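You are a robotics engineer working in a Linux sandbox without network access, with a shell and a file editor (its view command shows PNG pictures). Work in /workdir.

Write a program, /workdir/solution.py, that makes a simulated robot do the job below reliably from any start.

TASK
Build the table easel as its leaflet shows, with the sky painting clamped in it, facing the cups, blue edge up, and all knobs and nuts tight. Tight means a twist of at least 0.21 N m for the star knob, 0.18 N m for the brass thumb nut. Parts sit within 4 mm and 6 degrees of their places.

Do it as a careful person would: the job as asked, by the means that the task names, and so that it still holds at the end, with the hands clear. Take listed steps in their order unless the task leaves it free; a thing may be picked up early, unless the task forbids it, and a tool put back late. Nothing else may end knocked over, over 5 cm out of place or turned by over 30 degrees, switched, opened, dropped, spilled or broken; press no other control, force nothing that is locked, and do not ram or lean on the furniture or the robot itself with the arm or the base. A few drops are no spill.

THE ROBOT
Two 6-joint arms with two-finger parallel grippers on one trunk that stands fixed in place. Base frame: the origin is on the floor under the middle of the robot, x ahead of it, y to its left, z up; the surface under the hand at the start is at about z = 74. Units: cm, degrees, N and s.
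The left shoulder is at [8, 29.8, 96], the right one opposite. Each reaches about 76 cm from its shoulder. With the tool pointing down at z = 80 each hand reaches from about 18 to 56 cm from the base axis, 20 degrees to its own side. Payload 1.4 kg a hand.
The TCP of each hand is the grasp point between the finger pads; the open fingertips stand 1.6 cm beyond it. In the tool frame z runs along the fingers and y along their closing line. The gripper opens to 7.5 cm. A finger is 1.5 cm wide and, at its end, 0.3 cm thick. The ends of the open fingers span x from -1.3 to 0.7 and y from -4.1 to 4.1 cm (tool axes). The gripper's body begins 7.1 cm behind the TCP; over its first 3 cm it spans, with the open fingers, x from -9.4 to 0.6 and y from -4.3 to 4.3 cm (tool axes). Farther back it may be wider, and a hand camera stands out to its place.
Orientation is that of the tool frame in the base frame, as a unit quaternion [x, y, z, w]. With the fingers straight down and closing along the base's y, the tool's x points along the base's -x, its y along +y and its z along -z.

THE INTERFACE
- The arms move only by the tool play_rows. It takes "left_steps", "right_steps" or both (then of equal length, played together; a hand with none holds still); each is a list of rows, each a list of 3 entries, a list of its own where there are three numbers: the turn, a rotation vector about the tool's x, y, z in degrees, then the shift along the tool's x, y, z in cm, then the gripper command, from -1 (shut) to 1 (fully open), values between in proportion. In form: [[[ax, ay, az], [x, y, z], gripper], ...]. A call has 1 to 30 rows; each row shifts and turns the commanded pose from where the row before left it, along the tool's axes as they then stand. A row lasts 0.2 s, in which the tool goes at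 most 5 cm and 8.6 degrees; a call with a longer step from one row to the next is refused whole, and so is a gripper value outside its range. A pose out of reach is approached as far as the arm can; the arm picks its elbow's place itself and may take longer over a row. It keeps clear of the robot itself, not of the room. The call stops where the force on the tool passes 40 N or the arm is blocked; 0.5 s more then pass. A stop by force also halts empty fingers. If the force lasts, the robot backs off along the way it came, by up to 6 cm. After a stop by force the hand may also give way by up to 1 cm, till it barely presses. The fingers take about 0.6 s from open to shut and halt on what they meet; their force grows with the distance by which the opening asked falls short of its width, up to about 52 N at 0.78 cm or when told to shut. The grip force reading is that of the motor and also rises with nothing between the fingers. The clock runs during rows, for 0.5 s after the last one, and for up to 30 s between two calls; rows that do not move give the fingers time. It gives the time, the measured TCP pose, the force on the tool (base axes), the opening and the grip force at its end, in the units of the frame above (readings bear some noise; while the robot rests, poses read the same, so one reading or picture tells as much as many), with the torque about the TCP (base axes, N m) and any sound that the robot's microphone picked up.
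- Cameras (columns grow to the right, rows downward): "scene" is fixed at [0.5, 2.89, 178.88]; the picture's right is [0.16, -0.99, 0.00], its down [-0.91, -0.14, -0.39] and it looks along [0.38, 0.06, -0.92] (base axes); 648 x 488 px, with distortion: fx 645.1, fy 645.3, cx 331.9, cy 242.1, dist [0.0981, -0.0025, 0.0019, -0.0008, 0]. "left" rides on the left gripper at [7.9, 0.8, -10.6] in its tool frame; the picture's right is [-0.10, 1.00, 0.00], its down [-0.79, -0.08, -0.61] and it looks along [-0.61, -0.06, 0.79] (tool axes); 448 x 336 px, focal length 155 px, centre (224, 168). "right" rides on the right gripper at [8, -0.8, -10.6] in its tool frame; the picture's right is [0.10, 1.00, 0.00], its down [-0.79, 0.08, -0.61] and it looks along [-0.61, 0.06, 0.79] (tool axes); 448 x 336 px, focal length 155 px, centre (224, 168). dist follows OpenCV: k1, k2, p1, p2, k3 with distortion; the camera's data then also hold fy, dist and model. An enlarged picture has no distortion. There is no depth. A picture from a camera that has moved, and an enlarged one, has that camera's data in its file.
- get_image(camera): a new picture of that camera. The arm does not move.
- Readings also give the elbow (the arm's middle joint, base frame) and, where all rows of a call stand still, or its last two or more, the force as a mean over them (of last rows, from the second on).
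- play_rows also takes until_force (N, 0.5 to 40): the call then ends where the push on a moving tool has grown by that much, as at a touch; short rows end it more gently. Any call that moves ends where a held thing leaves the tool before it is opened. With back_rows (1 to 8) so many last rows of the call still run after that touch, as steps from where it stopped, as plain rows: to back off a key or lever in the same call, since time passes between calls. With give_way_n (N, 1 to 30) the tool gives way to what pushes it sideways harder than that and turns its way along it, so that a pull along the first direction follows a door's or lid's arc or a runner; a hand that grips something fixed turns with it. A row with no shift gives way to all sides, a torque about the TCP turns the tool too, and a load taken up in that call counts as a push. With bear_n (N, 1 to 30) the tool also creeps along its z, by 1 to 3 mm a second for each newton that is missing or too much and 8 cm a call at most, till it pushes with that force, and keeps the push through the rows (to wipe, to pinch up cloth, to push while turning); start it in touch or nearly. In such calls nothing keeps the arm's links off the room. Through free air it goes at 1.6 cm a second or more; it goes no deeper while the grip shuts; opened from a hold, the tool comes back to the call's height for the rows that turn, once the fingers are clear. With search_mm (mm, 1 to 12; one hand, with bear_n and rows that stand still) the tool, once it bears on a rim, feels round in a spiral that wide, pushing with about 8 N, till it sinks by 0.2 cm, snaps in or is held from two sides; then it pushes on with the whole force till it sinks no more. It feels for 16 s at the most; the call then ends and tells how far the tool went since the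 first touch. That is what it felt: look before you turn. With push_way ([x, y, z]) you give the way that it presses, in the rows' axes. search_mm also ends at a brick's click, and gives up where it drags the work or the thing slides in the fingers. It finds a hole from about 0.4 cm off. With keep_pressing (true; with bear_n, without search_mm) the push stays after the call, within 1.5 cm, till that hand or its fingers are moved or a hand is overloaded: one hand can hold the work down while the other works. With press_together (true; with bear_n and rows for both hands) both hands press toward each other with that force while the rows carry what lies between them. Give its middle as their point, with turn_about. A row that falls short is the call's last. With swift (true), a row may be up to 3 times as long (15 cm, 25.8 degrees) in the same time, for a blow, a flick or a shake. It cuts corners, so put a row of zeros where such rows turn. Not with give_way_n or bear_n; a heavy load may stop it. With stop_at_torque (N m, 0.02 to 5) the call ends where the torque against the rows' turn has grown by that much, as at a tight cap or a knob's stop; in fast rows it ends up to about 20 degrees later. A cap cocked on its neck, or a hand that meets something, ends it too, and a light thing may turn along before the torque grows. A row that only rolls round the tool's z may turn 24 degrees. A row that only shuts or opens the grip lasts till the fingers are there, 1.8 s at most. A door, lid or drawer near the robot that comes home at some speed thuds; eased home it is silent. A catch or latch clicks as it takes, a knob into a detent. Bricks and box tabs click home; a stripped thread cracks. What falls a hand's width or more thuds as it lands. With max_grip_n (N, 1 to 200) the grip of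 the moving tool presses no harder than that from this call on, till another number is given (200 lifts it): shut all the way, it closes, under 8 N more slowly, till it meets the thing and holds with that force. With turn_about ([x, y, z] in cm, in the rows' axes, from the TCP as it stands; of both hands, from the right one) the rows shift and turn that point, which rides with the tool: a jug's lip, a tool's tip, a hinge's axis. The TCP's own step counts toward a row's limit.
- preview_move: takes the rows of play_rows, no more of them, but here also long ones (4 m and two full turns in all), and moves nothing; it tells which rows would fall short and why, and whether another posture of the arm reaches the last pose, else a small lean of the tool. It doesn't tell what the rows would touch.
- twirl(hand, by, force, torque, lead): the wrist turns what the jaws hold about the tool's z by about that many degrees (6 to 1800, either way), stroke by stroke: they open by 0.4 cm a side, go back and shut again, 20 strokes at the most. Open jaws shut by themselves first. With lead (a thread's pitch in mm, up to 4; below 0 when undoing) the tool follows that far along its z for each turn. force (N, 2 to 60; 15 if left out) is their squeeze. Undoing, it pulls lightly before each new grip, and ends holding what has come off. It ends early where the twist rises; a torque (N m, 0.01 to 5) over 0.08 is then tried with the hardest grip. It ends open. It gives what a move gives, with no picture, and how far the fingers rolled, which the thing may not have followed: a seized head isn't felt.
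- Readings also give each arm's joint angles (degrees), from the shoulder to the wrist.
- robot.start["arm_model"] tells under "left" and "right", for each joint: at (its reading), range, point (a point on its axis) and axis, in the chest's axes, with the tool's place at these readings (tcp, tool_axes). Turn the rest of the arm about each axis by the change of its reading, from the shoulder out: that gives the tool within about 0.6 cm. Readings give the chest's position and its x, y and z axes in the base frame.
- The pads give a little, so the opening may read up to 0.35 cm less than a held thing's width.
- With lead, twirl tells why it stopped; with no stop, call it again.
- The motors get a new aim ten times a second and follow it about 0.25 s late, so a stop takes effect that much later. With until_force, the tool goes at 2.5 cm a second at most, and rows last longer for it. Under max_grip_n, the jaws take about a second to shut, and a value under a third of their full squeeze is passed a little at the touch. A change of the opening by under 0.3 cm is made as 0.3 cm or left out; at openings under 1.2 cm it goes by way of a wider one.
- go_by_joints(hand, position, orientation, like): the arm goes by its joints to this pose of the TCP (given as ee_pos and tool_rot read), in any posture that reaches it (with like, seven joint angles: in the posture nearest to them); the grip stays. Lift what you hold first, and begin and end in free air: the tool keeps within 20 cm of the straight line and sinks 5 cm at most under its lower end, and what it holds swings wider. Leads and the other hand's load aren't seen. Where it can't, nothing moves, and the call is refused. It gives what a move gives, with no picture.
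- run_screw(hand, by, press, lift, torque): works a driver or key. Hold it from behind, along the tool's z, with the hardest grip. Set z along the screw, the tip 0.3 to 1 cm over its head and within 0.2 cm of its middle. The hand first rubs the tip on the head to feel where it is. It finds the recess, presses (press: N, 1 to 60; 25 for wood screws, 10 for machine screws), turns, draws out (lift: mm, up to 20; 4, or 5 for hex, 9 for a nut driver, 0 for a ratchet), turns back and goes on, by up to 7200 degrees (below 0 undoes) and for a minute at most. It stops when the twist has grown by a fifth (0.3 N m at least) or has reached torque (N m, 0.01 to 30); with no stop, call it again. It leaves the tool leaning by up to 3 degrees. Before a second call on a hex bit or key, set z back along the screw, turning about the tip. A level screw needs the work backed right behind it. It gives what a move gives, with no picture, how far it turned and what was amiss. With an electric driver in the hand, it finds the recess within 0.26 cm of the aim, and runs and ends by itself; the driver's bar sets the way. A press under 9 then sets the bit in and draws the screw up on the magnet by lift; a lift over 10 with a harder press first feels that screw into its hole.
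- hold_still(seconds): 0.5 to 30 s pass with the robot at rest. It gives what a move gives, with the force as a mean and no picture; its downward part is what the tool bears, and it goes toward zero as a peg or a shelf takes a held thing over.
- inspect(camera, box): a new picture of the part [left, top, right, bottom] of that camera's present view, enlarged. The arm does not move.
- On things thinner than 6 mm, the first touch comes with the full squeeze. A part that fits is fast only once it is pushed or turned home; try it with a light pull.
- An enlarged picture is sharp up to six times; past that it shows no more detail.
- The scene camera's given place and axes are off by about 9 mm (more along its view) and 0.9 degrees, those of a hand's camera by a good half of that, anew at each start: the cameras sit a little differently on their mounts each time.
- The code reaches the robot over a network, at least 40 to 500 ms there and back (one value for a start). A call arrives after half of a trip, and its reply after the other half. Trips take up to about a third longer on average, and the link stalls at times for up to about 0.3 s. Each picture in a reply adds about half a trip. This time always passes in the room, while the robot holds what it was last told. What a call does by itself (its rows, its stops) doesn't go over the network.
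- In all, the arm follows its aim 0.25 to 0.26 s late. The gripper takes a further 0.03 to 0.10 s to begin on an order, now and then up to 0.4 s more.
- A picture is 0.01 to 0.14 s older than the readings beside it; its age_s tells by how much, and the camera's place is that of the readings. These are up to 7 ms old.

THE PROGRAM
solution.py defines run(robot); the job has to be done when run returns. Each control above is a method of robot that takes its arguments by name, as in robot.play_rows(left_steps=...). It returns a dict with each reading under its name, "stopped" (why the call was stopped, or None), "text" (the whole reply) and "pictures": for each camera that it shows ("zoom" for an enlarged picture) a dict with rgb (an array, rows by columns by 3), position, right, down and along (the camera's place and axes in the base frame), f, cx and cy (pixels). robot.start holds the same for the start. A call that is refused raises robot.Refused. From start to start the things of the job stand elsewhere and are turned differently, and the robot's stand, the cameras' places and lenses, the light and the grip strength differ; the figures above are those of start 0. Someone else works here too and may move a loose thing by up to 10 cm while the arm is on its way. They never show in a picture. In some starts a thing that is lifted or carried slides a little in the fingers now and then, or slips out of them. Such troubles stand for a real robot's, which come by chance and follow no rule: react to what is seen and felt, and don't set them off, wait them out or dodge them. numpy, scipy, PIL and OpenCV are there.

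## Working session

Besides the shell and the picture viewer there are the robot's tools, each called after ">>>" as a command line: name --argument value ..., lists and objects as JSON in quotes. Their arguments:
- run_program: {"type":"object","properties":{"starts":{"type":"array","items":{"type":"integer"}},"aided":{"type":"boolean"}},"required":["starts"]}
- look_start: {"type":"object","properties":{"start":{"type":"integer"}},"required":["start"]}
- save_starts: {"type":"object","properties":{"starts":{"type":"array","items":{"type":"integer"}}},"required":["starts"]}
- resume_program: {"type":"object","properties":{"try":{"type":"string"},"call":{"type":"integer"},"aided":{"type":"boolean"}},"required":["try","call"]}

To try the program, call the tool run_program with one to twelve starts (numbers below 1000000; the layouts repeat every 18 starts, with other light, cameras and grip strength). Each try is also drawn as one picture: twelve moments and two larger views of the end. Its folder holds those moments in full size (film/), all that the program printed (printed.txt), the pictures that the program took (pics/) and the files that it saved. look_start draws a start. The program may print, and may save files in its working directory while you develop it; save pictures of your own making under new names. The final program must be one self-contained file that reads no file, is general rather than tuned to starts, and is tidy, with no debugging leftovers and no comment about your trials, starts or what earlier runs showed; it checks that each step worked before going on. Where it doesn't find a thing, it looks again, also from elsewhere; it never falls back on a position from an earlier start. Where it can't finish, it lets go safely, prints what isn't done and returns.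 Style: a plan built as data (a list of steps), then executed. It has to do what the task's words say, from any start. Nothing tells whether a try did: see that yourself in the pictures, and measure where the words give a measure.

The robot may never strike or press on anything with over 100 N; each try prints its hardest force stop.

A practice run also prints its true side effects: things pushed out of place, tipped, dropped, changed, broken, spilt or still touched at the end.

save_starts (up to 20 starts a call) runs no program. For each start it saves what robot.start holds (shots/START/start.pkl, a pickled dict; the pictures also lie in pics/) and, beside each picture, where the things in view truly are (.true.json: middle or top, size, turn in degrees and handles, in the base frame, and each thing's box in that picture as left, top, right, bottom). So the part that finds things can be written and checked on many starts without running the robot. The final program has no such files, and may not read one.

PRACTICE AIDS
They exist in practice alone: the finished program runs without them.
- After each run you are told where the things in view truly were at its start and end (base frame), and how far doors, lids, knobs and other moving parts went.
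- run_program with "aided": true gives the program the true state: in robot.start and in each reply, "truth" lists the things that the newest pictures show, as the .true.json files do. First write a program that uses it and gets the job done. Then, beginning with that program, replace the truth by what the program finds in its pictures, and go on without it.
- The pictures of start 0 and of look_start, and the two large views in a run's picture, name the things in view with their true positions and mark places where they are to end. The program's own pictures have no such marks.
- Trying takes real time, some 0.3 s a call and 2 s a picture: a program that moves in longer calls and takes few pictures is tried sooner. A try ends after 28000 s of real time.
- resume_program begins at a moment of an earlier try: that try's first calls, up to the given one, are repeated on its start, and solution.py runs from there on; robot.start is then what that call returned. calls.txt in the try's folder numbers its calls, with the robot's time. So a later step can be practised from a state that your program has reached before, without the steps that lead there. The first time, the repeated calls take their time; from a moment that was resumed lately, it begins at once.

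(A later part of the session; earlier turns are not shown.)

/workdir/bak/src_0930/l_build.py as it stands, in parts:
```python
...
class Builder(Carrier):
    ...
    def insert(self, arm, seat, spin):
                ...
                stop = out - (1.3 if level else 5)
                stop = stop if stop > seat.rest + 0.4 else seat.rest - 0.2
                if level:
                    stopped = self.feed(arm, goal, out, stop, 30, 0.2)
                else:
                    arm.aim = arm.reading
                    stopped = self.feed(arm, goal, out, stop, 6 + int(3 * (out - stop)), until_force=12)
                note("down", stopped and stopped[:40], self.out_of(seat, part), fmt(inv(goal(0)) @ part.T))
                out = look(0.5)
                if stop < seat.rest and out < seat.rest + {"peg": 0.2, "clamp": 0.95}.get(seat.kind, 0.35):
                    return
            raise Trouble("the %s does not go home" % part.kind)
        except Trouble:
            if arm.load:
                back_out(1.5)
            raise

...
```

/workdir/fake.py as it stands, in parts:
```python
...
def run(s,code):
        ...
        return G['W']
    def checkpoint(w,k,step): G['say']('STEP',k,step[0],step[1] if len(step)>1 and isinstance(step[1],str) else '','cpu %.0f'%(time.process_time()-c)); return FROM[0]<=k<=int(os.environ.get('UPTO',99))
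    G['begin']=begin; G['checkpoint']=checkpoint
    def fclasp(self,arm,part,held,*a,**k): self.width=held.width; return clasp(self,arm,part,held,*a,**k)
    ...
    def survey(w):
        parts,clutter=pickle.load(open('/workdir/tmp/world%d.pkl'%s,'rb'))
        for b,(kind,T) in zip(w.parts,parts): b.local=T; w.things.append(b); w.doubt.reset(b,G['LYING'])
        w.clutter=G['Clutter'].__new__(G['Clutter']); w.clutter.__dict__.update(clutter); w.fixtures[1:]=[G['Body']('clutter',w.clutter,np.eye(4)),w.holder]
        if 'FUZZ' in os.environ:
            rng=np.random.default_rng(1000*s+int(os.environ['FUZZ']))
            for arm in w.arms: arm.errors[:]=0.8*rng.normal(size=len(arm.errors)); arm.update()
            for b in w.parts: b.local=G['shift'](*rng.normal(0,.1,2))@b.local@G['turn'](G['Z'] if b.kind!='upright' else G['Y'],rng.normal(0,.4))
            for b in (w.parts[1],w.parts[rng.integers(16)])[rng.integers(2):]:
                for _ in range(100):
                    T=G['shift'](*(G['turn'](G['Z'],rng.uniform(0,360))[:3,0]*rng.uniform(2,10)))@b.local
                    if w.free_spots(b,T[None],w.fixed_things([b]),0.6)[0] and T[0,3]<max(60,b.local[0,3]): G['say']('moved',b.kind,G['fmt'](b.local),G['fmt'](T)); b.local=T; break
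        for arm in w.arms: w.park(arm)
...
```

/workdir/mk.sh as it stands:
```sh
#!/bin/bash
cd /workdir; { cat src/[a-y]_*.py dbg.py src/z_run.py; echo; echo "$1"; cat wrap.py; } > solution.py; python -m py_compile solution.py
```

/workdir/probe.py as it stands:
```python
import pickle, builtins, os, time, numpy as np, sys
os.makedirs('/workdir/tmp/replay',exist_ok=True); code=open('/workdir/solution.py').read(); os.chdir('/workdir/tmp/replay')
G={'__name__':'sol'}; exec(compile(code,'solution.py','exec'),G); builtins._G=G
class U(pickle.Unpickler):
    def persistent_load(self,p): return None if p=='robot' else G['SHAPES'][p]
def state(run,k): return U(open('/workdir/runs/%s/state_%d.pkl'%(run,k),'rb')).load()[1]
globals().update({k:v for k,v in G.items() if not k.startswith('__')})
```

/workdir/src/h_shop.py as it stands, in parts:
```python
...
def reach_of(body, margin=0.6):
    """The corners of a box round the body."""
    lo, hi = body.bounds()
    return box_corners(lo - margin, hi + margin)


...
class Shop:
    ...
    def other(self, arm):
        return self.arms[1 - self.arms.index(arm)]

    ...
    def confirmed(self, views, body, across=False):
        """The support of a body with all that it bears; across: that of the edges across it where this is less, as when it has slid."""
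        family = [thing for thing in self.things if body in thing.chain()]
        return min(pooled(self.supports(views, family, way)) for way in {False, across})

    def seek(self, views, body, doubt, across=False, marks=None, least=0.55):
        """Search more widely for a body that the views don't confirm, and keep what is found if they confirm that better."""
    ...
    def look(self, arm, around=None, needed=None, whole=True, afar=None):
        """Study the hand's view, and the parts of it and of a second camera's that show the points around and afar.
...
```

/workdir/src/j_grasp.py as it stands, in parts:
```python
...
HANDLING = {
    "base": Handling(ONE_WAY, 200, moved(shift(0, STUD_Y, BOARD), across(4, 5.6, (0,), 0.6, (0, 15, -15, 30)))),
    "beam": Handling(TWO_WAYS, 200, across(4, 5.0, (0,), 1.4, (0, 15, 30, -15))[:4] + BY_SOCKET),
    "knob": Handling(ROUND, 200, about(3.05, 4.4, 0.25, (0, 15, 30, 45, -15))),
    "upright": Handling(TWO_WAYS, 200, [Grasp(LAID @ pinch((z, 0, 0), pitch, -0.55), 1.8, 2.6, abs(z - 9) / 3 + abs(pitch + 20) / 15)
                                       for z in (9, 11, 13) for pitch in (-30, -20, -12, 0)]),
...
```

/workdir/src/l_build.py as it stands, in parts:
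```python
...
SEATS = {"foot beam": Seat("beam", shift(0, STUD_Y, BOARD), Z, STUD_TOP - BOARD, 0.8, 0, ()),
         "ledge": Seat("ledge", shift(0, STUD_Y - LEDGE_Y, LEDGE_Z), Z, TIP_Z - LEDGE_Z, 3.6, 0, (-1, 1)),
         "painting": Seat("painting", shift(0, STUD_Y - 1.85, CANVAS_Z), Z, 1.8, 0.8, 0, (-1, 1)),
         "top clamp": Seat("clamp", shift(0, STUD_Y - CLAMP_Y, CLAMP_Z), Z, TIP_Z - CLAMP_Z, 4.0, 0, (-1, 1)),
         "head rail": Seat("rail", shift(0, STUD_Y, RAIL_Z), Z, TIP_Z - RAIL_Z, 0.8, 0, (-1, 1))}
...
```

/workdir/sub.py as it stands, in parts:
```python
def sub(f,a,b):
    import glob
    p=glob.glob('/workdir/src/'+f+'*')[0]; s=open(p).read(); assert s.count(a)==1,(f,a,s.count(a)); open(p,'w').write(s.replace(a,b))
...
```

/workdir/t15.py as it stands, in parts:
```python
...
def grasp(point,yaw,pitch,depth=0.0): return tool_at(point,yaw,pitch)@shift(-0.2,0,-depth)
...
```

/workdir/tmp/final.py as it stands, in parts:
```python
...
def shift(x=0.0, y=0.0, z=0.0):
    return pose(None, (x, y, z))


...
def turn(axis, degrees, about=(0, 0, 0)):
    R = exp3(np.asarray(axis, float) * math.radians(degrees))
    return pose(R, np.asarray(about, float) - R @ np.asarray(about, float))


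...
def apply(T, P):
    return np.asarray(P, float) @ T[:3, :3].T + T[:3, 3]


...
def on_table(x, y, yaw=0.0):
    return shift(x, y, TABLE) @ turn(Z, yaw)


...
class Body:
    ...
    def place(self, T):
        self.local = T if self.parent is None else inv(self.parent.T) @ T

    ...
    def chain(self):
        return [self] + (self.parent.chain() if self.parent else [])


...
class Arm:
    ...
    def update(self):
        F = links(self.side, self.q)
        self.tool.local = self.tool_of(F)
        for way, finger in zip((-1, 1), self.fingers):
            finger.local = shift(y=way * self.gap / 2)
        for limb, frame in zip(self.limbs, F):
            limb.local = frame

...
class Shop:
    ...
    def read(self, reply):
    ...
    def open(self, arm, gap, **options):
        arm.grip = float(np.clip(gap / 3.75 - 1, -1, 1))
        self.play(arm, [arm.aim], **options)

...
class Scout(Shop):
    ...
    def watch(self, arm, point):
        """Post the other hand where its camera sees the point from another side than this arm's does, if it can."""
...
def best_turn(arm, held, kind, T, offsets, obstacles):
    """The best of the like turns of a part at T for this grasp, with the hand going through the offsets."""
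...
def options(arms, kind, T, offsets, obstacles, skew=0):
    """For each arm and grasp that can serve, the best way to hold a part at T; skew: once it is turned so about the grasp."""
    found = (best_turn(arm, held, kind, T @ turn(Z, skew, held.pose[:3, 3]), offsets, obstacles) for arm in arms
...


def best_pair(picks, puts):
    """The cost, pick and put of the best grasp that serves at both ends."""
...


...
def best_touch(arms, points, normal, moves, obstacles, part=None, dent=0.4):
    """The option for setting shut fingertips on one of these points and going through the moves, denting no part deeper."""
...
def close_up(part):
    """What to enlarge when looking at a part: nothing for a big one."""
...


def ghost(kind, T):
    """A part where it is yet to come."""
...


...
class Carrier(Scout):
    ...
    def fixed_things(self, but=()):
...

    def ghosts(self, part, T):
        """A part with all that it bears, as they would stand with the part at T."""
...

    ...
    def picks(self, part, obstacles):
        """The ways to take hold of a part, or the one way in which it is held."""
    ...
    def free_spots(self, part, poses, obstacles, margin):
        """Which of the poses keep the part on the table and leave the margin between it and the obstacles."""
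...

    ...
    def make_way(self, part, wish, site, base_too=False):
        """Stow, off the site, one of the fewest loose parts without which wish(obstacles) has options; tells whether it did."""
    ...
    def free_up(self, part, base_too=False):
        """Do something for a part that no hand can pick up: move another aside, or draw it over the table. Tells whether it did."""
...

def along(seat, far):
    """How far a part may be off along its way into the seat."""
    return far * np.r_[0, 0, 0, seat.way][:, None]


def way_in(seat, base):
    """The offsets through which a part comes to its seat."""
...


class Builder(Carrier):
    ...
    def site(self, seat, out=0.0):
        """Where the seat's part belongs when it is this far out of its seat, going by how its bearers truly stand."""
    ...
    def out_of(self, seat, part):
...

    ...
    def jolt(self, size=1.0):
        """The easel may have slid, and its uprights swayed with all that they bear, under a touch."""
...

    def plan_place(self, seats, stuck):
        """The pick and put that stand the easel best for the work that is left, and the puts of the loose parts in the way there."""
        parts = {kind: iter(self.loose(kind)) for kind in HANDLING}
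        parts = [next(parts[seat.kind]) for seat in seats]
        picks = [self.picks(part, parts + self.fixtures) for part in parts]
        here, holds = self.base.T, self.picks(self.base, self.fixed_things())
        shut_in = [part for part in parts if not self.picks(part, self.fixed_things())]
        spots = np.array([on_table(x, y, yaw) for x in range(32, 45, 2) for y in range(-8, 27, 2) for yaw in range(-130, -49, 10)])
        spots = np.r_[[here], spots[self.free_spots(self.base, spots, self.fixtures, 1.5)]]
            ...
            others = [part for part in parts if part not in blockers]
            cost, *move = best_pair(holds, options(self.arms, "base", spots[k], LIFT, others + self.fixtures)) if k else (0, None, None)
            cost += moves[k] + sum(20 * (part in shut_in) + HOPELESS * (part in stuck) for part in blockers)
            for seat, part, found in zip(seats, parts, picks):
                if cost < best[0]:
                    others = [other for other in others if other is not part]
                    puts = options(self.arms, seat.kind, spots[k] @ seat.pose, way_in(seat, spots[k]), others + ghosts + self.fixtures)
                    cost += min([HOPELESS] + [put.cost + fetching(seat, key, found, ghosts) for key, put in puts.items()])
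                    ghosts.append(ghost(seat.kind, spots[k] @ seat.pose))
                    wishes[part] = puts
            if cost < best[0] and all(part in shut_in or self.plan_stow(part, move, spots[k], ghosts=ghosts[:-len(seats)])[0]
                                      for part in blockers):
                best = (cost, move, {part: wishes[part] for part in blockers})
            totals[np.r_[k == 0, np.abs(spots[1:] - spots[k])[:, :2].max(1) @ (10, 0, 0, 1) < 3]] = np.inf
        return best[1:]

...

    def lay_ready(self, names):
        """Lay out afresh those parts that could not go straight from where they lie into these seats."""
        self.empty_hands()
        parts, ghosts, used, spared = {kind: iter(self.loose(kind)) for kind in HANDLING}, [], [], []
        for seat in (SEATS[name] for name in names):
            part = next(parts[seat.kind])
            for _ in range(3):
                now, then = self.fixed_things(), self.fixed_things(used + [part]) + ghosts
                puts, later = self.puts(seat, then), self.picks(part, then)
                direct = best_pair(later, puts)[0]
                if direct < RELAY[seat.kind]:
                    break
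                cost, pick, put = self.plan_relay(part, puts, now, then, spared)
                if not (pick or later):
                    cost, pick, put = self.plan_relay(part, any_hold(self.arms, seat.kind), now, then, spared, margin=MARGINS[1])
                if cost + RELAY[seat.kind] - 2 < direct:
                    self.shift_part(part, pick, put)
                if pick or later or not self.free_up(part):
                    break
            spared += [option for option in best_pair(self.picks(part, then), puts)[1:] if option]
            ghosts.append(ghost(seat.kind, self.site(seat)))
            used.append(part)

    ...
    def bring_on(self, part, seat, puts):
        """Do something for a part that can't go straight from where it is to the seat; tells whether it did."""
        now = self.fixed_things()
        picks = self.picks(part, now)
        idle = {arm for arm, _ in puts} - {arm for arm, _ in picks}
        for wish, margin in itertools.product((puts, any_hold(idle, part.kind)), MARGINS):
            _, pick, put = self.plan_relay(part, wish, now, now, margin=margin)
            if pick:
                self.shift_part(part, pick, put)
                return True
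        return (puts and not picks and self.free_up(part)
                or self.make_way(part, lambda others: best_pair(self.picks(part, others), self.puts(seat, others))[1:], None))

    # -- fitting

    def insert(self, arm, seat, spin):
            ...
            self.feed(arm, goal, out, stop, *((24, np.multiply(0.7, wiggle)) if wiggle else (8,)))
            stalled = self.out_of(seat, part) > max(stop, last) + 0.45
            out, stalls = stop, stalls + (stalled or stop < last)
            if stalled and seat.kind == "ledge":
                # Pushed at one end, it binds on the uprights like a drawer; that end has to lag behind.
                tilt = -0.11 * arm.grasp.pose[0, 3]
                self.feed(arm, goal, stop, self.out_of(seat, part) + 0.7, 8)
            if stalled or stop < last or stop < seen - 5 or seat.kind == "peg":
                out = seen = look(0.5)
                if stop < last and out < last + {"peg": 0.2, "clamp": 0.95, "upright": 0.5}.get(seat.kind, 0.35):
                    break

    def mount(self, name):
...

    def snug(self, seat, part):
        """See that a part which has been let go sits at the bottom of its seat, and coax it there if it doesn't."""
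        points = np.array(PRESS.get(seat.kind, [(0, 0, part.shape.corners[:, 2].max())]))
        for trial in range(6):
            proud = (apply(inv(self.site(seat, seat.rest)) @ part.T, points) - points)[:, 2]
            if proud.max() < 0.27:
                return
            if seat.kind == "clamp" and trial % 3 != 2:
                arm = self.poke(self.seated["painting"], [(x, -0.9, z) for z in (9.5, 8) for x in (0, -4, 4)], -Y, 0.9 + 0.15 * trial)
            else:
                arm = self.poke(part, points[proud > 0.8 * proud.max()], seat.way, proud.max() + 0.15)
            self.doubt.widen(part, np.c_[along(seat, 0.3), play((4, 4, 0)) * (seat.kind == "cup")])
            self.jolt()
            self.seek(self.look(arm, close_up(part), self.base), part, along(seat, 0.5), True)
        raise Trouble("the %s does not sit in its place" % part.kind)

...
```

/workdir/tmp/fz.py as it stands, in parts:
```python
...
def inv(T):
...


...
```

```bash
cd /workdir; for r in 046_start203 045_start191 046_start209; do echo "== $r"; awk '/STEP 12/{p=1} /STEP 13/{p=0} p' runs/$r/log.txt | grep -E "choose|seen|entry|down|seated|snug|touch|watch|TROUBLE" | cut -c1-175 | head -32; done; grep -c snug runs/04[5-7]*/log.txt | tr '\n' ' '
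```

```text
== 046_start203
 992 #456 choose peg 2.0 right 2
1037 #473 watch 0.85 [24.57 14.48 99.73] [ 99.4 129.5 -17.5] [-22.36  15.64  26.44]
1043 #478 seen 4.22 [-0.04 -0.06  4.22] [ 0.4  2.2 -0.3] [39.93 11.93 74.  ] [  0.    0.  -49.2]
1054 #484 seen 2.87 [-0.32 -0.15  2.88] [-2.   1.8  0. ] [39.97 11.92 74.  ] [  0.    0.  -49.2]
1058 #488 seen 2.95 [ 0.01 -0.15  2.95] [-0.3 -0.  -0.1] [39.97 11.92 74.  ] [  0.    0.  -49.2]
1069 #490 entry [0. 0.] 1.8 2.1504176487571875 [-0.52  0.19  2.15] [0.3 1.3 0.2]
1069 #493 seen 2.68 [-0.64  0.29  2.68] [-1.1  1.6  0.1] [40.29 12.05 74.  ] [  0.    0.  -47.7]
1078 #499 seen 2.89 [ 0.07 -0.11  2.89] [-0.3  0.  -0. ] [40.29 12.05 74.  ] [  0.    0.  -47.7]
1083 #503 seen 2.94 [ 0.01 -0.04  2.94] [-0.2 -0.1 -0. ] [40.32 12.02 74.  ] [  0.    0.  -47.8]
1090 #504 entry [0.03 0.1 ] 1.8 2.046730680300175 [-0.36  0.19  2.05] [0.4 0.6 0.1]
1090 #507 seen 2.68 [-0.45  0.21  2.67] [-1.6  0.5  0.1] [40.74 12.19 74.  ] [  0.    0.  -45.7]
1102 #514 seen 2.91 [ 0.04 -0.04  2.91] [-0.3  0.3  0.1] [40.76 12.19 74.  ] [  0.    0.  -45.7]
1110 #515 entry [0. 0.] 1.8 2.081491776909952 [-0.62  0.13  2.08] [0.2 1.1 0.1]
1110 #518 seen 2.76 [-0.68  0.31  2.76] [-1.5  1.  -0. ] [41.15 12.33 74.  ] [  0.    0.  -43.8]
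1122 #525 seen 2.88 [ 0.06 -0.01  2.88] [ 0.1 -0.2  0.1] [41.14 12.35 74.  ] [  0.    0.  -43.8]
1130 #526 entry [-0.09  0.06] 1.8 2.1254685024736895 [-0.69  0.14  2.12] [ 0.2  1.3 -0.2]
1130 #529 seen 2.74 [-0.78  0.23  2.74] [-1.6  1.1 -0.5] [41.54 12.52 74.  ] [  0.    0.  -41.9]
1136 #534 seen 2.77 [ 0.11 -0.06  2.77] [0.  0.  0.3] [41.52 12.52 74.  ] [  0.    0.  -41.9]
1141 #538 seen 3.14 [-0.03  0.09  3.14] [-0.1 -0.1 -0.1] [41.55 12.52 74.  ] [  0.    0.  -41.9]
1151 #540 entry [0.1 0. ] 1.8 1.907366898081329 [-0.23  0.06  1.91] [0.  0.5 0.1]
1151 #543 seen 2.1 [-0.24 -0.12  2.1 ] [-0.8  0.4  0.1] [41.63 12.6  74.  ] [  0.    0.  -41.2]
1159 #544 down 0.8 [-0.27 -0.09  1.04] [-0.3  0.8  0. ]
1159 #547 seen 1.21 [-0.25 -0.22  1.21] [-1.2  0.9  0.1] [41.75 12.68 74.  ] [  0.    0.  -40.5]
1166 #548 down -0.2 [-0.24 -0.15  0.  ] [-0.4  0.8  0.1]
1166 #551 seen 0.62 [-0.25 -0.22  0.62] [-2.6  0.8  0.2] [42.18 12.95 74.  ] [  0.    0.  -38.3]
1174 #552 down -0.2 [-0.24 -0.18  0.03] [-0.4  0.8 -0.2]
1174 #555 seen 0.47 [-0.25 -0.22  0.48] [-1.8  0.9 -0.2] [42.45 13.13 74.  ] [  0.    0.  -36.9]
1181 #556 down -0.2 [-0.18 -0.16  0.  ] [-0.3  0.7  0. ]
1181 #559 seen 0.36 [-0.24 -0.22  0.36] [-1.5  0.7 -0. ] [42.65 13.26 74.  ] [  0.    0.  -35.9]
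1189 #560 down -0.2 [-0.27 -0.2   0.07] [-0.6  1.  -0.2]
1189 #563 seen 0.27 [-0.25 -0.22  0.27] [-1.5  1.  -0.2] [42.79 13.37 74.  ] [  0.    0.  -35.2]
1196 #564 down -0.2 [-0.21 -0.17  0.03] [-0.5  0.6 -0.2]
== 045_start191
1248 #615 choose peg 1.5 right 0
1283 #630 watch 0.75 [28.75 13.8  93.8 ] [  96.7 -126.    21.4] [-13.9    9.48  26.04]
1288 #635 seen 4.1 [-0.12  0.07  4.1 ] [-0.5 -0.1  0.4] [35.87  4.07 74.  ] [  0.    0.  -50.6]
1298 #641 seen 2.9 [0.01 0.04 2.9 ] [-0.1 -0.1 -0.1] [35.87  4.07 74.  ] [  0.    0.  -50.5]
1304 #642 entry [0. 0.] 1.8 1.8015330771181304 [0.1 0.1 1.8] [ 0.1 -0.2 -0.2]
1304 #645 seen 1.77 [0.11 0.04 1.77] [ 0.1 -0.5 -0.2] [35.87  4.03 74.  ] [  0.    0.  -50.6]
1311 #646 down 0.47 [0.02 0.06 0.37] [ 0.  -0.2 -0.1]
1311 #649 seen 0.38 [0.08 0.03 0.38] [ 0.2 -0.2 -0.2] [35.83  4.08 74.  ] [  0.    0.  -50.6]
1318 #650 down -0.2 [ 0.05 -0.01 -0.08] [-0.2  0.3  0.5]
1318 #653 seen 0.32 [0.06 0.02 0.32] [-1.1  0.5  0.5] [36.1   4.13 74.  ] [  0.    0.  -49.5]
1324 #654 down -0.2 [ 0.01 -0.02 -0.06] [-0.   0.   0.2]
1324 #657 seen 0.34 [0.04 0.04 0.34] [-0.9 -0.   0.2] [36.43  4.2  74.  ] [  0.    0.  -48.5]
1331 #658 down -0.2 [ 0.05  0.04 -0.14] [ 0.1 -0.   0.3]
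1331 #661 seen 0.33 [0.06 0.04 0.33] [-1.4 -0.1  0.3] [36.8  4.3 74. ] [  0.    0.  -46.8]
1337 #662 down -0.2 [ 0.04 -0.04 -0.06] [-0.   0.2  0.1]
1337 #665 seen 0.39 [0.04 0.03 0.39] [-0.8  0.2  0.2] [37.11  4.37 74.  ] [  0.   0. -46.]
1344 #666 down -0.2 [-0.    0.11 -0.09] [0.4 0.3 0. ]
1344 #669 seen 0.4 [0.03 0.03 0.4 ] [-1.2  0.3  0. ] [37.46  4.48 74.  ] [  0.    0.  -44.4]
1350 #670 down -0.2 [ 0.02  0.01 -0.1 ] [0.2 0.3 0.1]
1350 #673 seen 0.34 [0.03 0.03 0.34] [-1.6  0.3 -0. ] [37.85  4.61 74.  ] [  0.    0.  -42.4]
1357 #674 down -0.2 [-0.01  0.08 -0.  ] [0.1 0.3 0. ]
1357 #677 seen 0.32 [0.   0.04 0.32] [-1.   0.5 -0. ] [38.09  4.71 74.  ] [  0.    0.  -41.2]
1364 #678 down -0.2 [ 0.02  0.08 -0.15] [0.3 0.3 0. ]
1364 #681 seen 0.33 [0.02 0.05 0.33] [-1.2  0.3 -0. ] [38.41  4.85 74.  ] [  0.    0.  -39.6]
1368 #686 seated right peg [-0.01  0.05  0.33] [-0.2 -0.3 90. ] 0.6142857142857143 0.6142857142857143 [([38.5, 4.8, 77.5], -39.0, 0), ([44.3, 10.9, 76.4], 152.0, 0), ([44.4, 4
1368 #686 touch peg right [41.75  0.73 81.41] [-56.8  98.4  39.8] [[0.3, 0.4, -0.0]]
1395 #701 snug 0.06 [([38.5, 4.8, 77.5], -39.0, 0), ([44.3, 10.9, 76.4], 152.0, 0), ([44.4, 4.0, 81.2], 144.0, 91)]
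== 046_start209
1047 #538 choose peg 1.9 right 0
1092 #555 watch 0.72 [31.36 16.68 93.7 ] [  96.7 -126.    21.4] [-13.73   9.58  26.09]
1097 #560 seen 4.09 [0.29 0.14 4.09] [ 0.4 -0.4  0. ] [37.94  6.11 74.  ] [  0.    0.  -49.8]
1104 #565 seen 2.94 [ 0.02 -0.05  2.94] [ 0.  -0.2  0. ] [37.92  6.12 74.  ] [  0.    0.  -49.8]
1110 #566 entry [0. 0.] 1.8 1.7170669659516478 [0.01 0.03 1.72] [ 0.3 -0.1 -0.1]
1110 #569 seen 1.74 [-0.03  0.03  1.74] [-0.   0.2 -0.1] [37.93  6.09 74.  ] [  0.    0.  -49.8]
1116 #570 down 0.44 [-0.05  0.05  0.55] [0.3 0.2 0.1]
1116 #573 seen 0.62 [-0.03  0.03  0.62] [0.1 0.5 0.1] [37.95  6.08 74.  ] [  0.    0.  -49.8]
1123 #574 down -0.2 [-0.13 -0.06  0.07] [0.1 0.6 0.3]
1123 #577 seen 0.29 [-0.09  0.08  0.29] [0.  0.7 0.3] [38.12  6.12 74.  ] [  0.    0.  -49.5]
1129 #578 down -0.2 [-0.1   0.02  0.03] [ 0.4  0.4 -0. ]
1129 #581 seen 0.3 [-0.08  0.09  0.3 ] [-0.4  0.4 -0. ] [38.33  6.17 74.  ] [  0.    0.  -48.5]
1136 #582 down -0.2 [-0.05  0.13  0.01] [0.5 0.4 0. ]
1136 #585 seen 0.31 [-0.08  0.11  0.31] [-0.3  0.5  0. ] [38.55  6.23 74.  ] [  0.    0.  -47.5]
1142 #586 down -0.2 [-0.09  0.02 -0.03] [0.4 0.4 0. ]
1142 #589 seen 0.32 [-0.09  0.11  0.32] [-0.4  0.4  0.1] [38.82  6.3  74.  ] [  0.    0.  -46.5]
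1148 #590 down -0.2 [-0.16  0.09  0.07] [ 0.4  0.7 -0.1]
1148 #593 seen 0.32 [-0.09  0.12  0.32] [-0.5  0.6 -0.2] [39.03  6.37 74.  ] [  0.    0.  -45.4]
1155 #594 down -0.2 [-0.08  0.02  0.03] [ 0.3  0.6 -0. ]
1155 #597 seen 0.3 [-0.08  0.1   0.3 ] [-0.4  0.5 -0.1] [39.28  6.43 74.  ] [  0.    0.  -44.5]
1161 #598 down -0.2 [-0.07  0.21  0.05] [ 0.6  0.5 -0.1]
1161 #601 seen 0.32 [-0.08  0.12  0.32] [-0.2  0.4 -0.1] [39.43  6.49 74.  ] [  0.    0.  -43.7]
1168 #602 down -0.2 [-0.12  0.05  0.06] [ 0.4  0.6 -0.2]
1168 #605 seen 0.3 [-0.09  0.11  0.3 ] [-0.4  0.7 -0.1] [39.65  6.56 74.  ] [  0.    0.  -42.7]
1172 #610 seated right peg [-0.01  0.01  0.03] [ 0.7 -1.  90. ] 0.8307692307692308 0.8217821782178217 [([39.7, 6.5, 77.5], -43.0, 0), ([45.2, 5.3, 81.2], 130.0, 91), ([30.1, -
runs/045_start180/log.txt:1 runs/045_start183/log.txt:0 runs/045_start187/log.txt:0 runs/045_start188/log.txt:0 runs/045_start189/log.txt:1 runs/045_start191/log.txt:1 runs/045_start193/log.txt:1 runs/045_start194/log.txt:2 runs/046_start199/log.txt:0 runs/046_start200/log.txt:1 runs/046_start201/log.txt:0 runs/046_start202/log.txt:0 runs/046_start203/log.txt:1 runs/046_start204/log.txt:1 runs/046_start208/log.txt:0 runs/046_start209/log.txt:0 runs/047_start218/log.txt:0 runs/047_start219/log.txt:1 runs/047_start222/log.txt:0 runs/047_start223/log.txt:0 runs/047_start228/log.txt:0 runs/047_start231/log.txt:1 runs/047_start232/log.txt:4 runs/047_start233/log.txt:1 
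```

```bash
cd /workdir; cat > t83.py <<'E'
from probe import *
w=state('045_start180',14); seat=SEATS['ledge']
for a in w.arms: a.errors[:]=0; a.update()
for yaw in (-80,-70,-60,-55,-50,-45,-40,-35):
    print('yaw',yaw,'   y:',list(range(-2,27,4)))
    for x in (34,36,38,40,42,44):
        row=[]
        for y in range(-2,27,4):
            w.base.local=on_table(x,y,yaw); obs=[b for b in w.things if b.chain()[-1] is w.base]+w.fixtures[:1]
            c=[best_turn(w.arms[0],g,'ledge',w.site(seat),way_in(seat,w.base.T),obs).cost for g in (HANDLING['ledge'].grasps[0],HANDLING['ledge'].grasps[2])]
            row.append('%5.1f'%min(c))
        print('  ',x,' '.join(row))
E
python t83.py
```

```text
yaw -80    y: [-2, 2, 6, 10, 14, 18, 22, 26]
   34   0.7   0.7   1.0   2.6   6.1   inf   inf   inf
   36   0.7   0.8   1.0   2.6   5.9   inf   inf   inf
   38   0.7   0.8   1.1   2.7   5.8   inf   inf   inf
   40   0.7   0.8   1.2   2.9   6.0   inf   inf   inf
   42   0.7   0.8   1.4   3.1   6.3   inf   inf   inf
   44   0.7   0.9   1.7   3.6   6.9   inf   inf   inf
yaw -70    y: [-2, 2, 6, 10, 14, 18, 22, 26]
   34   0.5   0.7   0.8   0.9   2.4   5.8   inf   inf
   36   0.5   0.6   0.7   0.8   2.1   5.1   inf   inf
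   38   0.5   0.6   0.7   0.8   1.9   4.6   inf   inf
   40   0.6   0.6   0.7   0.8   1.8   4.3   inf   inf
   42   0.6   0.6   0.7   0.8   1.8   4.1   inf   inf
   44   0.6   0.7   0.7   0.9   1.8   4.1   inf   inf
yaw -60    y: [-2, 2, 6, 10, 14, 18, 22, 26]
   34   0.7   1.4   1.9   1.9   1.6   2.4   5.8   inf
   36   0.4   0.8   1.1   1.2   1.0   1.9   4.6   inf
   38   0.4   0.5   0.7   0.8   0.8   1.5   3.8   7.4
   40   0.4   0.5   0.6   0.7   0.8   1.3   3.2   6.5
   42   0.4   0.5   0.6   0.7   0.8   1.1   2.7   5.8
   44   0.4   0.5   0.6   0.7   0.8   1.0   2.5   5.3
yaw -55    y: [-2, 2, 6, 10, 14, 18, 22, 26]
   34   1.0   1.9   2.7   2.9   2.5   1.7   4.0   8.6
   36   0.5   1.2   1.7   1.9   1.7   1.2   3.0   6.2
   38   0.3   0.6   1.0   1.2   1.1   0.9   2.2   5.0
   40   0.3   0.4   0.6   0.7   0.7   0.8   1.8   4.1
   42   0.3   0.4   0.5   0.6   0.7   0.8   1.4   3.4
   44   0.3   0.4   0.5   0.6   0.7   0.8   1.2   2.9
yaw -50    y: [-2, 2, 6, 10, 14, 18, 22, 26]
   34   1.1   2.4   3.5   4.0   3.7   2.7   2.6   5.8
   36   0.6   1.5   2.3   2.8   2.6   1.9   1.8   4.2
   38   0.3   0.9   1.4   1.8   1.7   1.3   1.3   3.1
   40   0.2   0.4   0.8   1.0   1.0   0.9   1.0   2.3
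   42   0.2   0.3   0.5   0.6   0.7   0.7   0.9   1.8
   44   0.2   0.3   0.4   0.5   0.6   0.7   0.8   1.5
yaw -45    y: [-2, 2, 6, 10, 14, 18, 22, 26]
   34   3.7   4.8   6.0   6.8   6.9   6.3   5.2   4.1
   36   0.7   1.8   2.9   3.7   3.7   2.9   1.9   2.7
   38   0.3   1.1   1.9   2.5   2.5   2.0   1.3   1.8
   40   0.1   0.5   1.1   1.5   1.6   1.3   0.9   1.3
   42   0.1   0.3   0.6   0.8   0.9   0.8   0.7   1.0
   44   0.2   0.2   0.3   0.5   0.6   0.6   0.7   0.9
yaw -40    y: [-2, 2, 6, 10, 14, 18, 22, 26]
   34   inf   inf   inf   inf   inf   inf   inf  20.4
   36   0.8   2.0   3.4   4.4   4.8   4.3   3.0   1.7
   38   0.3   1.2   2.3   3.1   3.4   3.0   2.1   1.2
   40   0.1   0.6   1.4   2.0   2.3   2.0   1.4   0.9
   42   0.0   0.3   0.7   1.2   1.4   1.2   0.9   0.8
   44   0.1   0.1   0.3   0.6   0.8   0.7   0.7   0.7
yaw -35    y: [-2, 2, 6, 10, 14, 18, 22, 26]
   34   inf   inf   inf   inf   inf   inf   inf   inf
   36   inf   inf   inf   inf   inf   inf   inf   inf
   38   0.4   1.3   2.5   3.7   4.3   4.1   3.2   2.0
   40   0.2   0.7   1.6   2.5   3.0   2.9   2.2   1.4
   42   0.1   0.2   0.9   1.5   1.9   1.9   1.5   1.0
   44   0.0   0.0   0.4   0.8   1.1   1.1   0.9   0.7
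```

```bash
cd /workdir; grep -h "place" runs/045_start180/log.txt | cut -c1-140 | head -14; cat > t84.py <<'E'
from probe import *
seat=SEATS['ledge']
w=state('045_start180',14)
for k in (7,8,10,12,13,14,15):
    e=state('045_start180',k).arms[0].errors; w.arms[0].errors[:]=e; w.arms[0].update(); row=[]
    for s in ((37.1,13.5,-58),(38,14,-60),(36,14,-60),(36,12,-60),(38,12,-60),(38,14,-50),(40,10,-50)):
        w.base.local=on_table(*s); obs=[b for b in w.things if b.chain()[-1] is w.base]+w.fixtures[:1]
        row.append('%5.1f'%min(best_turn(w.arms[0],g,'ledge',w.site(seat),way_in(seat,w.base.T),obs).cost for g in HANDLING['ledge'].grasps[:3]))
    print(k,*row,e[:10].round(1))
E
python t84.py; grep -n "BOARD" src/c_parts.py | head -5; grep -n "LIMBS" -A6 src/c_parts.py | head -20; cat sub.py
```

```text
 816 #340 place [36. 14. 74.] [  0.   0. -70.] 51.0 125.4 ['nut']
 816 #340 place [38. 12. 74.] [  0.   0. -60.] 53.6 107.7 ['nut']
 816 #340 place [38.  8. 74.] [  0.   0. -60.] 53.7 91.1 ['clamp', 'nut']
 816 #340 place [38. 10. 74.] [  0.   0. -70.] 54.2 108.4 ['clamp', 'nut']
 816 #340 place [40. 10. 74.] [  0.   0. -50.] 54.8 88.5 ['nut']
 816 #340 place [36.  6. 74.] [  0.   0. -70.] 54.9 159.1 ['clamp']
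 816 #340 place [36.  8. 74.] [  0.   0. -80.] 56.8 91.3 ['clamp']
 816 #340 place [36. 12. 74.] [  0.   0. -50.] 57.7 89.6 ['nut']
 816 #340 place [36.  8. 74.] [  0.   0. -50.] 58.8 99.8 ['clamp']
 816 #340 place [34.  8. 74.] [  0.   0. -60.] 60.2 106.0 ['clamp']
 816 #340 place [36. 12. 74.] [  0.   0. -80.] 62.9 92.0 ['clamp']
 816 #340 place [34. 14. 74.] [  0.   0. -60.] 63.9 118.3 ['upright', 'peg']
 816 #340 place [32.  8. 74.] [  0.   0. -50.] 68.1 118.3 ['clamp']
 816 #340 place [32.  8. 74.] [  0.   0. -70.] 71.8 113.0 ['clamp']
7  23.5   inf   inf  20.1  15.7   1.6   1.0 [ 0.3  0.  -0.5 -1.8 -0.6 -0.8  0.1  0.   0.6  0.6]
8  23.0   inf   inf  19.4  14.9   1.6   1.0 [ 0.3 -0.  -0.5 -1.8 -0.6 -0.8  0.1  0.1  0.5  0.8]
10   inf   inf   inf   inf  21.0   1.6   1.0 [ 0.3 -0.2 -0.4 -1.9 -0.6 -0.9  0.2  0.2  0.6  1.1]
12   inf   inf   inf   inf  22.6   1.6   1.0 [ 0.3 -0.1 -0.4 -1.9 -0.6 -0.9  0.1  0.3  0.6  1.1]
13  21.5   inf   inf  17.7  13.4   1.6   1.0 [ 0.3 -0.1 -0.4 -1.9 -0.7 -0.9  0.1  0.2  0.6  1.1]
14  24.7   inf   inf  20.7  16.1   1.6   1.0 [ 0.3 -0.1 -0.4 -1.9 -0.7 -0.9  0.1  0.2  0.7  1.1]
15   inf   inf   inf   inf   inf   1.7   1.0 [ 0.3 -0.3 -0.4 -1.9 -0.7 -0.9  0.2  0.2  0.7  1.1]
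4:BOARD, BEAM, SOCKET = 2.0, 3.6, 3.6
13:    base = Shape().block(both(12.5), both(7.25), (0.05, BOARD - 0.03))
25:        base.barrel(k * STUD_X, STUD_Y, (BOARD, STUD_TOP - 0.15), 0.39).ring((k * STUD_X, STUD_Y, STUD_TOP - 0.15), 0.37)
26:        base.ring((k * WELL_X, WELL_Y, BOARD - 0.03), 2.12)
81:LIMBS = [Shape().cylinder(0, 0, (-14, -2.6), (5, 5), 8).cylinder(0, 0, (-2.6, 4.5), (6.6, 6.6), 12),
82-         Shape().box(both(3), both(3.2), (0, 20)).box(both(3.8), both(4.2), (18, 30.2)),
83-         Shape().box((-3.5, 6), both(4.2), (-3.5, 9.5)).box((5, 24.5), both(3), (3, 9)),
84-         Shape().box((-3, 6), both(3.8), (-3.2, 3.2)).box((3, 10.3), both(3.2), (-10.6, -2)),
85-         Shape().box(both(3.2), both(3.2), (-3, 3))]
86-FRONT = 16.25
87-STAND = Shape().box((-14, FRONT), both(43.3), (79.5, 85.8)).cylinder(-4.4, 0.6, (83, 150), (4.5, 4.5), 8)
def sub(f,a,b):
    import glob
    p=glob.glob('/workdir/src/'+f+'*')[0]; s=open(p).read(); assert s.count(a)==1,(f,a,s.count(a)); open(p,'w').write(s.replace(a,b))
def cut(f,a,b,new):
    """replace from the start of a up to (not including) b"""
    import glob
    p=glob.glob('/workdir/src/'+f+'*')[0]; s=open(p).read(); assert s.count(a)==1,(f,a,s.count(a)); i=s.index(a); j=s.index(b,i+1) if b else len(s); open(p,'w').write(s[:i]+new+s[j:])
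```

```bash
cd /workdir; cp -r src bak/src_0025; cat > e90.py <<'E'
from sub import *
sub('l_','''    def plan_place(self, seats, stuck):''','''    def leeway(self, seat, T, keys):
        """What these holds cost at the seat if the easel gets turned a little from T."""
        return sum(min([15] + [best_turn(*key, seat.kind, askew @ seat.pose, way_in(seat, askew), []).cost for key in keys])
                   for askew in (T @ turn(Z, -4), T @ turn(Z, 4)))

    def plan_place(self, seats, stuck):''')
sub('l_','''                    ghosts.append(ghost(seat.kind, spots[k] @ seat.pose))
''','''                    cost += 0.7 * self.leeway(seat, spots[k], puts) if seat.kind == "ledge" else 0
                    ghosts.append(ghost(seat.kind, spots[k] @ seat.pose))
''')
sub('l_','''    def lay_ready(self, names):''','''    def edge_easel(self, seat):
        """Push the easel along by its board with a fingertip, to where a hand can get at the seat; tells whether it did."""
        others, plans = self.fixed_things([self.base]), []
        for (edge, way), far in itertools.product(EDGES, (1.5, 3.0)):
            T = self.base.T @ pushed(edge, far * way)
            if self.free_spots(self.base, T[None], others, 0.5)[0]:
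                site = T @ inv(self.base.T) @ self.site(seat)
                puts = options(self.arms, seat.kind, site, way_in(seat, T), self.ghosts(self.base, T) + self.fixtures)
                if puts:
                    plans.append((min(put.cost + put.grasp.cost for put in puts.values()) + far, edge, way, far, T))
        for _, edge, way, far, T in sorted(plans, key=lambda plan: plan[0]):
            point, move = apply(self.base.T, edge - 1.1 * way + 1.2 * Z), self.base.T[:3, :3] @ way * (far + 1.0)
            riders = [thing for thing in self.seated.values() if thing.kind != "beam"]
            touch = best_touch(self.arms, [point], Z, [0 * move, move], others + self.ghosts(self.base, T)[1:] + riders[:0], self.base, 0.1)
            if touch:
                self.touch(self.base, touch, Z, [0 * move, move])
                self.base.local = T
                self.jolt(3)
                self.look(touch.arm, None, self.base)
                return True
        return False

    def lay_ready(self, names):''')
sub('l_','''            riders = [thing for thing in self.seated.values() if thing.kind != "beam"]
''','')
sub('l_','''others + self.ghosts(self.base, T)[1:] + riders[:0], self.base, 0.1)''','''others + riders, self.base, 0.1)''')
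sub('l_','''            touch = best_touch(self.arms, [point], Z''','''            riders = [body for body in self.ghosts(self.base, T) if body.kind != "base"]
            touch = best_touch(self.arms, [point], Z''')
sub('l_','''

def along(seat, far):''','''# Where a finger can push the board, and which way.
EDGES = ([(np.array([x, 7.25 * k, 0]), -k * Y) for x in (-11, -6, 0, 6, 11) for k in (-1, 1)]
         + [(np.array([12.5 * k, y, 0]), -k * X) for y in (-6, -2, 2) for k in (-1, 1)])


def pushed(edge, move):
    """How the board shifts and turns when a finger moves this point of its edge."""
    lever = np.cross(Z, edge)
    angle = lever @ move / (8.4 ** 2 + lever @ lever)
    return shift(*(move - angle * lever)) @ turn(Z, math.degrees(angle))


def along(seat, far):''')
sub('l_','''        return (puts and not picks and self.free_up(part)
                or self.make_way(part, lambda others: best_pair(self.picks(part, others), self.puts(seat, others))[1:], None))
''','''        return (puts and not picks and self.free_up(part)
                or self.make_way(part, lambda others: best_pair(self.picks(part, others), self.puts(seat, others))[1:], None)
                or not puts and (self.make_way(part, lambda others: self.puts(seat, others).values(), None) or self.edge_easel(seat)))
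''')
sub('l_','''                out = seen = look(0.5)
                if stop < last and out < last + {"peg": 0.2, "clamp": 0.95, "upright": 0.5}.get(seat.kind, 0.35):
                    break
''','''                out = look(0.5)
                spent, seen = seat.kind == "peg" and seen - 0.04 < out < 0.45, out
                if stop < last and (spent or out < last + {"peg": 0.2, "clamp": 0.95, "upright": 0.5}.get(seat.kind, 0.35)):
                    break
''')
sub('l_','''            self.seek(self.look(arm, close_up(part), self.base), part, along(seat, 0.5), True)
''','''            if trial % 3 == 1:
                self.watch(arm, part.T[:3, 3])
            views = self.look(arm, close_up(part), self.base, afar=reach_of(part, 3) if self.other(arm).watching else None)
            self.seek(views, part, along(seat, 0.5), True)
            if trial and proud.max() < 0.8:
                self.take_as_home(views, seat, part)
''')
sub('l_','''    def snug(self, seat, part):''','''    def take_as_home(self, views, seat, part):
        """Take a part that has been pushed to be at the bottom of its seat, unless the views speak against that."""
        before, T = self.confirmed(views, part, True), part.T
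        part.place(shift(*(self.base.T[:3, :3] @ seat.way * (seat.rest - self.out_of(seat, part)))) @ T)
        if self.confirmed(views, part, True) < before - 0.05:
            part.place(T)

    def snug(self, seat, part):''')
sub('l_','''            if proud.max() < 0.27:''','''            if proud.max() < 0.27 + 0.025 * trial:''')
E
python e90.py && ./mk.sh && sed -n 1,120p src/h_shop.py; cat allfake.sh
```

```text
# ---------------------------------------------------------------- the robot and what it knows

class Trouble(Exception):
    """A step did not go as it should."""


class Lost(Trouble):
    """A thing is not where it should be."""

    def __init__(self, body):
        super().__init__("the %s is not where it was" % body.kind)
        self.body = body


TREMOR = np.array([0.45, 0.45, 0.55, 0.7, 0.7, 0.7])
LYING = play((0, 0, 1), (1, 1, 0))
IN_HAND = play((0.6, 1.5, 0.6), (0.15, 0.06, 0.15))


def read_pose(reply, side):
    return pose(Rotation.from_quat(reply[side + "_tool_rot"]).as_matrix(), reply[side + "_ee_pos"])


def row(A, B, grip):
    step = untwist(inv(A) @ B)
    return [np.degrees(step[:3]).round(4).tolist(), step[3:].round(4).tolist(), grip]


def pooled(shares):
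    """The support of some bodies taken together; where they are out of sight, nothing speaks against them."""
    each = np.array(list(shares.values()))
    return (each[:, 0] @ each[:, 1] + 4) / (each[:, 1].sum() + 4)


def is_small(part):
    return np.ptp(part.shape.corners, axis=0).max() < 6


def reach_of(body, margin=0.6):
    """The corners of a box round the body."""
    lo, hi = body.bounds()
    return box_corners(lo - margin, hi + margin)


def paced(poses, cm, degrees):
    """Rows' poses along a finely given way, with a gentle start and end."""
    lengths = np.cumsum([0] + [max(far / cm, angle / degrees, 1e-6) for far, angle in map(gap_between, poses, poses[1:])])
    n = math.ceil(lengths[-1] + 2) if lengths[-1] > 1 else 1
    speeds = np.minimum(np.minimum(np.arange(n) + 1, n - np.arange(n)) / 3, 1)
    marks = np.interp(np.cumsum(speeds) / speeds.sum() * lengths[-1], lengths, np.arange(len(poses)))
    return [blend(poses[k], poses[k + 1], m - k) for m in marks for k in [min(int(m), len(poses) - 2)]]


class Shop:
    """Moves the arms, takes pictures and keeps the model of the table in step with them."""

    def __init__(self, robot):
        start = robot.start
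        self.robot, self.rng, self.doubt = robot, np.random.default_rng(0), Doubt()
        self.things, self.fixtures, self.taken_from = [], [Body("robot", STAND, np.eye(4))], {}
        self.lenses, self.scene = start["pictures"], Body("camera", None, np.eye(4))
        self.arms = [Arm(side, inv(read_pose(start, side)) @ picture_pose(self.lenses[side])) for side in SIDE]
        self.distrust()
        self.read(start)
        for arm in self.arms:
            arm.aim = arm.reading

    def distrust(self):
        """Forget what has been learnt about the errors of the arms and cameras."""
        self.scene.local, self.fixtures[0].local = picture_pose(self.lenses["scene"]), np.eye(4)
        self.doubt.reset(self.scene, play(0.7, 0.8))
        self.doubt.reset(self.fixtures[0], play((0, 0, 0.3), (0.4, 0.2, 0.1)))
        for arm in self.arms:
            arm.camera.local, arm.errors[:] = arm.mount, 0
            self.doubt.reset(arm, np.eye(ERRORS))
            self.doubt.reset(arm.camera, play(0.35, 0.4))

    def read(self, reply):
        for arm in self.arms:
            far, angle = gap_between(arm.reading, read_pose(reply, arm.side))
            arm.reading, arm.gap = read_pose(reply, arm.side), reply[arm.side + "_finger_gap"]
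            self.doubt.fade(arm, math.exp(-far / 25 - angle / 50 - (0.06 if far > 0.03 else 0)))
            arm.update()
        self.reply = reply
        return reply

    def other(self, arm):
        return self.arms[1 - self.arms.index(arm)]

    def obstacles(self, arm, but=()):
        things = [thing for thing in self.things if arm.load not in thing.chain() and thing not in but]
        return things + self.fixtures + self.other(arm).bodies()

    # -- moving

    def play(self, arm, aims, **options):
        """Play rows through these commanded poses; tells why they stopped, if they did."""
        longest = np.array([4.9, 8.4]) * (3 if options.get("swift") else 1)
        aims = [blend(A, B, (k + 1) / n) for A, B in zip([arm.aim] + aims, aims)
                for n in [1 + int(max(gap_between(A, B) / longest))] for k in range(n)]
        for k in range(0, len(aims), 30):
            some = aims[k:k + 30]
            rows = [row(A, B, arm.grip) for A, B in zip([arm.aim] + some, some)]
            reply = self.read(self.robot.play_rows(**{arm.side + "_steps": rows}, **options))
            short = reply["stopped"] or "out of reach" in reply["text"]
            arm.aim = arm.reading if short else some[-1]
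            note("play", arm.side, len(rows), options, reply)
            if arm.load and arm.grip == -1 and arm.gap < arm.grasp.width - 0.8:
                part, arm.load = arm.load, None
                raise Lost(self.fallen(part))
            if short:
                return reply["stopped"]
        return None

    def fallen(self, part):
        """A part has left the fingers or its seat: till it is found, it is taken to be back in its place or on the table below."""
        part.attach(None)
        back = np.linalg.norm((part.local - self.taken_from[part])[:2, 3]) < 2.5
export OMP_NUM_THREADS=1; cd /workdir; L="${@:-0 1 2 3 4 5 6 7 8 9 10 11 12 13 14 15 16 17}"; echo $L | tr ' ' '\n' | xargs -P 2 -I{} sh -c 'python fake.py {} > tmp/f{}.txt 2>&1'; for s in $L; do cat tmp/f$s.txt | uniq -f2 | head -${N:-12}; done
```

```bash
cd /workdir; export OMP_NUM_THREADS=1; (K='TROUBLE|shift|choose|touch|LIMIT|OWN|Error|File' STATE=045_start180:14 PUT='w.base.local=on_table(37.6,13.8,-61); w.loose("ledge")[0].local=on_table(45.2,45.1,-45)' python fake.py 0 > tmp/a.txt 2>&1 &  K='TROUBLE|shift|choose|touch|LIMIT|OWN|Error|File' STATE=046_start203:14 PUT='w.base.local=on_table(38.4,4.2,-52); w.loose("painting")[0].local=on_table(24.1,23.8,-90); w.loose("clamp")[0].local=on_table(45.2,-23.9,-60)' python fake.py 5 > tmp/b.txt 2>&1; wait); cat tmp/a.txt tmp/b.txt
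```

```text
The easel is built.
== 0 24s sim 815 pics 191 calls 319
   0 #0 touch base left [25.58 22.13 76.75] [142.8 109.6   0. ] [[0.0, -0.0, 0.0], [1.9, -3.5, 0.0]]
  27 #8 choose ledge 3.7 left 2
 102 #34 choose painting 3.5 left 12
 146 #48 choose clamp 2.4 left 2
 189 #62 choose rail 2.6 left 11
 223 #74 choose nut 0.6 left 1
 437 #174 choose nut 0.7 left 1
 655 #275 choose cup 2.0 right 2
 714 #292 choose cup 5.9 left 6
The easel is built.
== 5 33s sim 789 pics 193 calls 306
   0 #0 shift painting left 0 [39. 30. 74.] [0. 0. 0.]
  57 #17 shift ledge left 6 [48. 39. 74.] [  0.   0. -15.]
  85 #28 choose ledge 1.7 left 2
 154 #54 choose painting 0.6 left 0
 196 #68 choose clamp 4.3 left 7
 237 #82 choose rail 1.5 left 2
 273 #95 choose nut 0.6 left 1
 464 #176 choose nut 0.9 right 1
 677 #272 choose cup 2.7 right 2
 722 #286 choose cup 2.3 right 1
```

```bash
cd /workdir; python - <<'E'
s=open('fake.py').read()
s=s.replace("""    def checkpoint(w,k,step): G['say']""","""    dr=np.random.default_rng(77*s+int(os.environ.get('FUZZ',0)))
    def checkpoint(w,k,step):
        if 'DRIFT' in os.environ:
            if k in (13,14):
                T=w.base.local@G['pushed'](np.array([5 if k==13 else -5,3.7,0]),np.array([0,dr.uniform(0,1.8),0]))
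                if w.free_spots(w.base,T[None],w.fixed_things([w.base]),0.1)[0]: w.base.local=T
            if k>1:
                for a in w.arms:
                    a.__dict__.setdefault('e0',a.errors.copy()); a.errors[:]=a.e0+0.15*dr.normal(size=len(a.errors)); a.update()
        G['say']""").replace("""'cpu %.0f'%(time.process_time()-c)); return""","""'cpu %.0f'%(time.process_time()-c))
        return""").replace("arm.errors[:]=0.8*rng","arm.errors[:]=0.9*rng")
open('fake.py','w').write(s)
E
DRIFT=1 FUZZ=21 K='TROUBLE|Error|File|LIMIT|touch base' timeout 575 ./allfake.sh 0 1 2 3 4 5 6 7 8 9 10 11 12 13 2>&1 | cut -c1-170
```

```text
(no output)
```

```bash
cd /workdir; sleep 20; pgrep -fa fake.py; for s in 0 1 2 3 4 5 6 7 8 9 10 11 12 13; do ls -l --time-style=+%H:%M tmp/f$s.txt | awk '{printf "%s ",$6}'; cat tmp/f$s.txt | uniq -f2 | head -8 | cut -c1-170; done
```

```text
00:29 The easel is built.
== 0 212s sim 1687 pics 399 calls 595

00:28 Try 1 at 'tighten left nut' was broken off: no hand can turn the nut.
Stopped, because no hand can turn the nut. Not done: tighten left nut; mount right nut; tighten right nut; mount left cup; mount right cup.
== 1 132s sim 1087 pics 282 calls 355
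1032 #341 TROUBLE tighten no hand can turn the nut 
00:31 Try 1 at 'mount foot beam' was broken off: there is no free way for the left arm.
The easel is built.
== 2 165s sim 1441 pics 369 calls 536
  20 #5 TROUBLE mount there is no free way for the left arm 
00:33 The easel is built.
== 3 204s sim 1811 pics 416 calls 636

00:31 Try 1 at 'tighten right knob' was broken off: the right knob does not get tight.
Stopped, because the right knob does not get tight. Not done: tighten right knob; mount right upright; mount left upright; mount right peg; mount left peg; mount ledge; m
== 4 21s sim 3126 pics 335 calls 1236
 591 #231 TROUBLE tighten the right knob does not get tight 
00:33 The easel is built.
== 5 108s sim 1472 pics 358 calls 543

00:35 Try 1 at 'mount right nut' was broken off: the left hand can't draw back.
The easel is built.
== 6 148s sim 1454 pics 368 calls 537
1141 #413 TROUBLE mount the left hand can't draw back 
00:35 The easel is built.
== 7 146s sim 1577 pics 372 calls 578
 786 #273 touch base left [37.55 35.42 76.75] [  23.5 -178.5   -0. ] [[-0.0, -0.0, 0.0], [-3.0, -2.6, 0.0]]
00:35 00:35 23:19 23:14 The easel is built.
== 11 149s sim 1682 pics 409 calls 598
 428 #164 touch rail right [ 17.06 -10.45  75.94] [  76.4 -132.4  -48.2] [[0.0, -0.0, 0.0], [4.8, -2.7, 0.0]]
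 444 #169 OWN right 0.21 [ 17.1 -10.4  76.7]
 447 #170 OWN right 0.21 [ 17.1 -10.4  75.9]
21:20 The easel is built.
== 12 71s sim 877 pics 222 calls 312
 573 #222 watch 1.38 [57.89 -1.42 91.01] [-82.5 107.5  38.5] [  9.01 -27.06  12.15]
 635 #240 watch 1.51 [53.5   0.13 93.75] [-82.5 107.5  38.5] [ 11.04 -33.17  14.89]
 694 #257 watch 1.5 [57.2  -2.   92.61] [-82.5 107.5  38.5] [  9.01 -27.06  12.15]
 764 #276 watch 1.58 [46.75  3.09 92.61] [-66.7 115.6  31.1] [  1.7  -28.47  12.15]
23:16 The easel is built.
== 13 82s sim 1476 pics 358 calls 532
```

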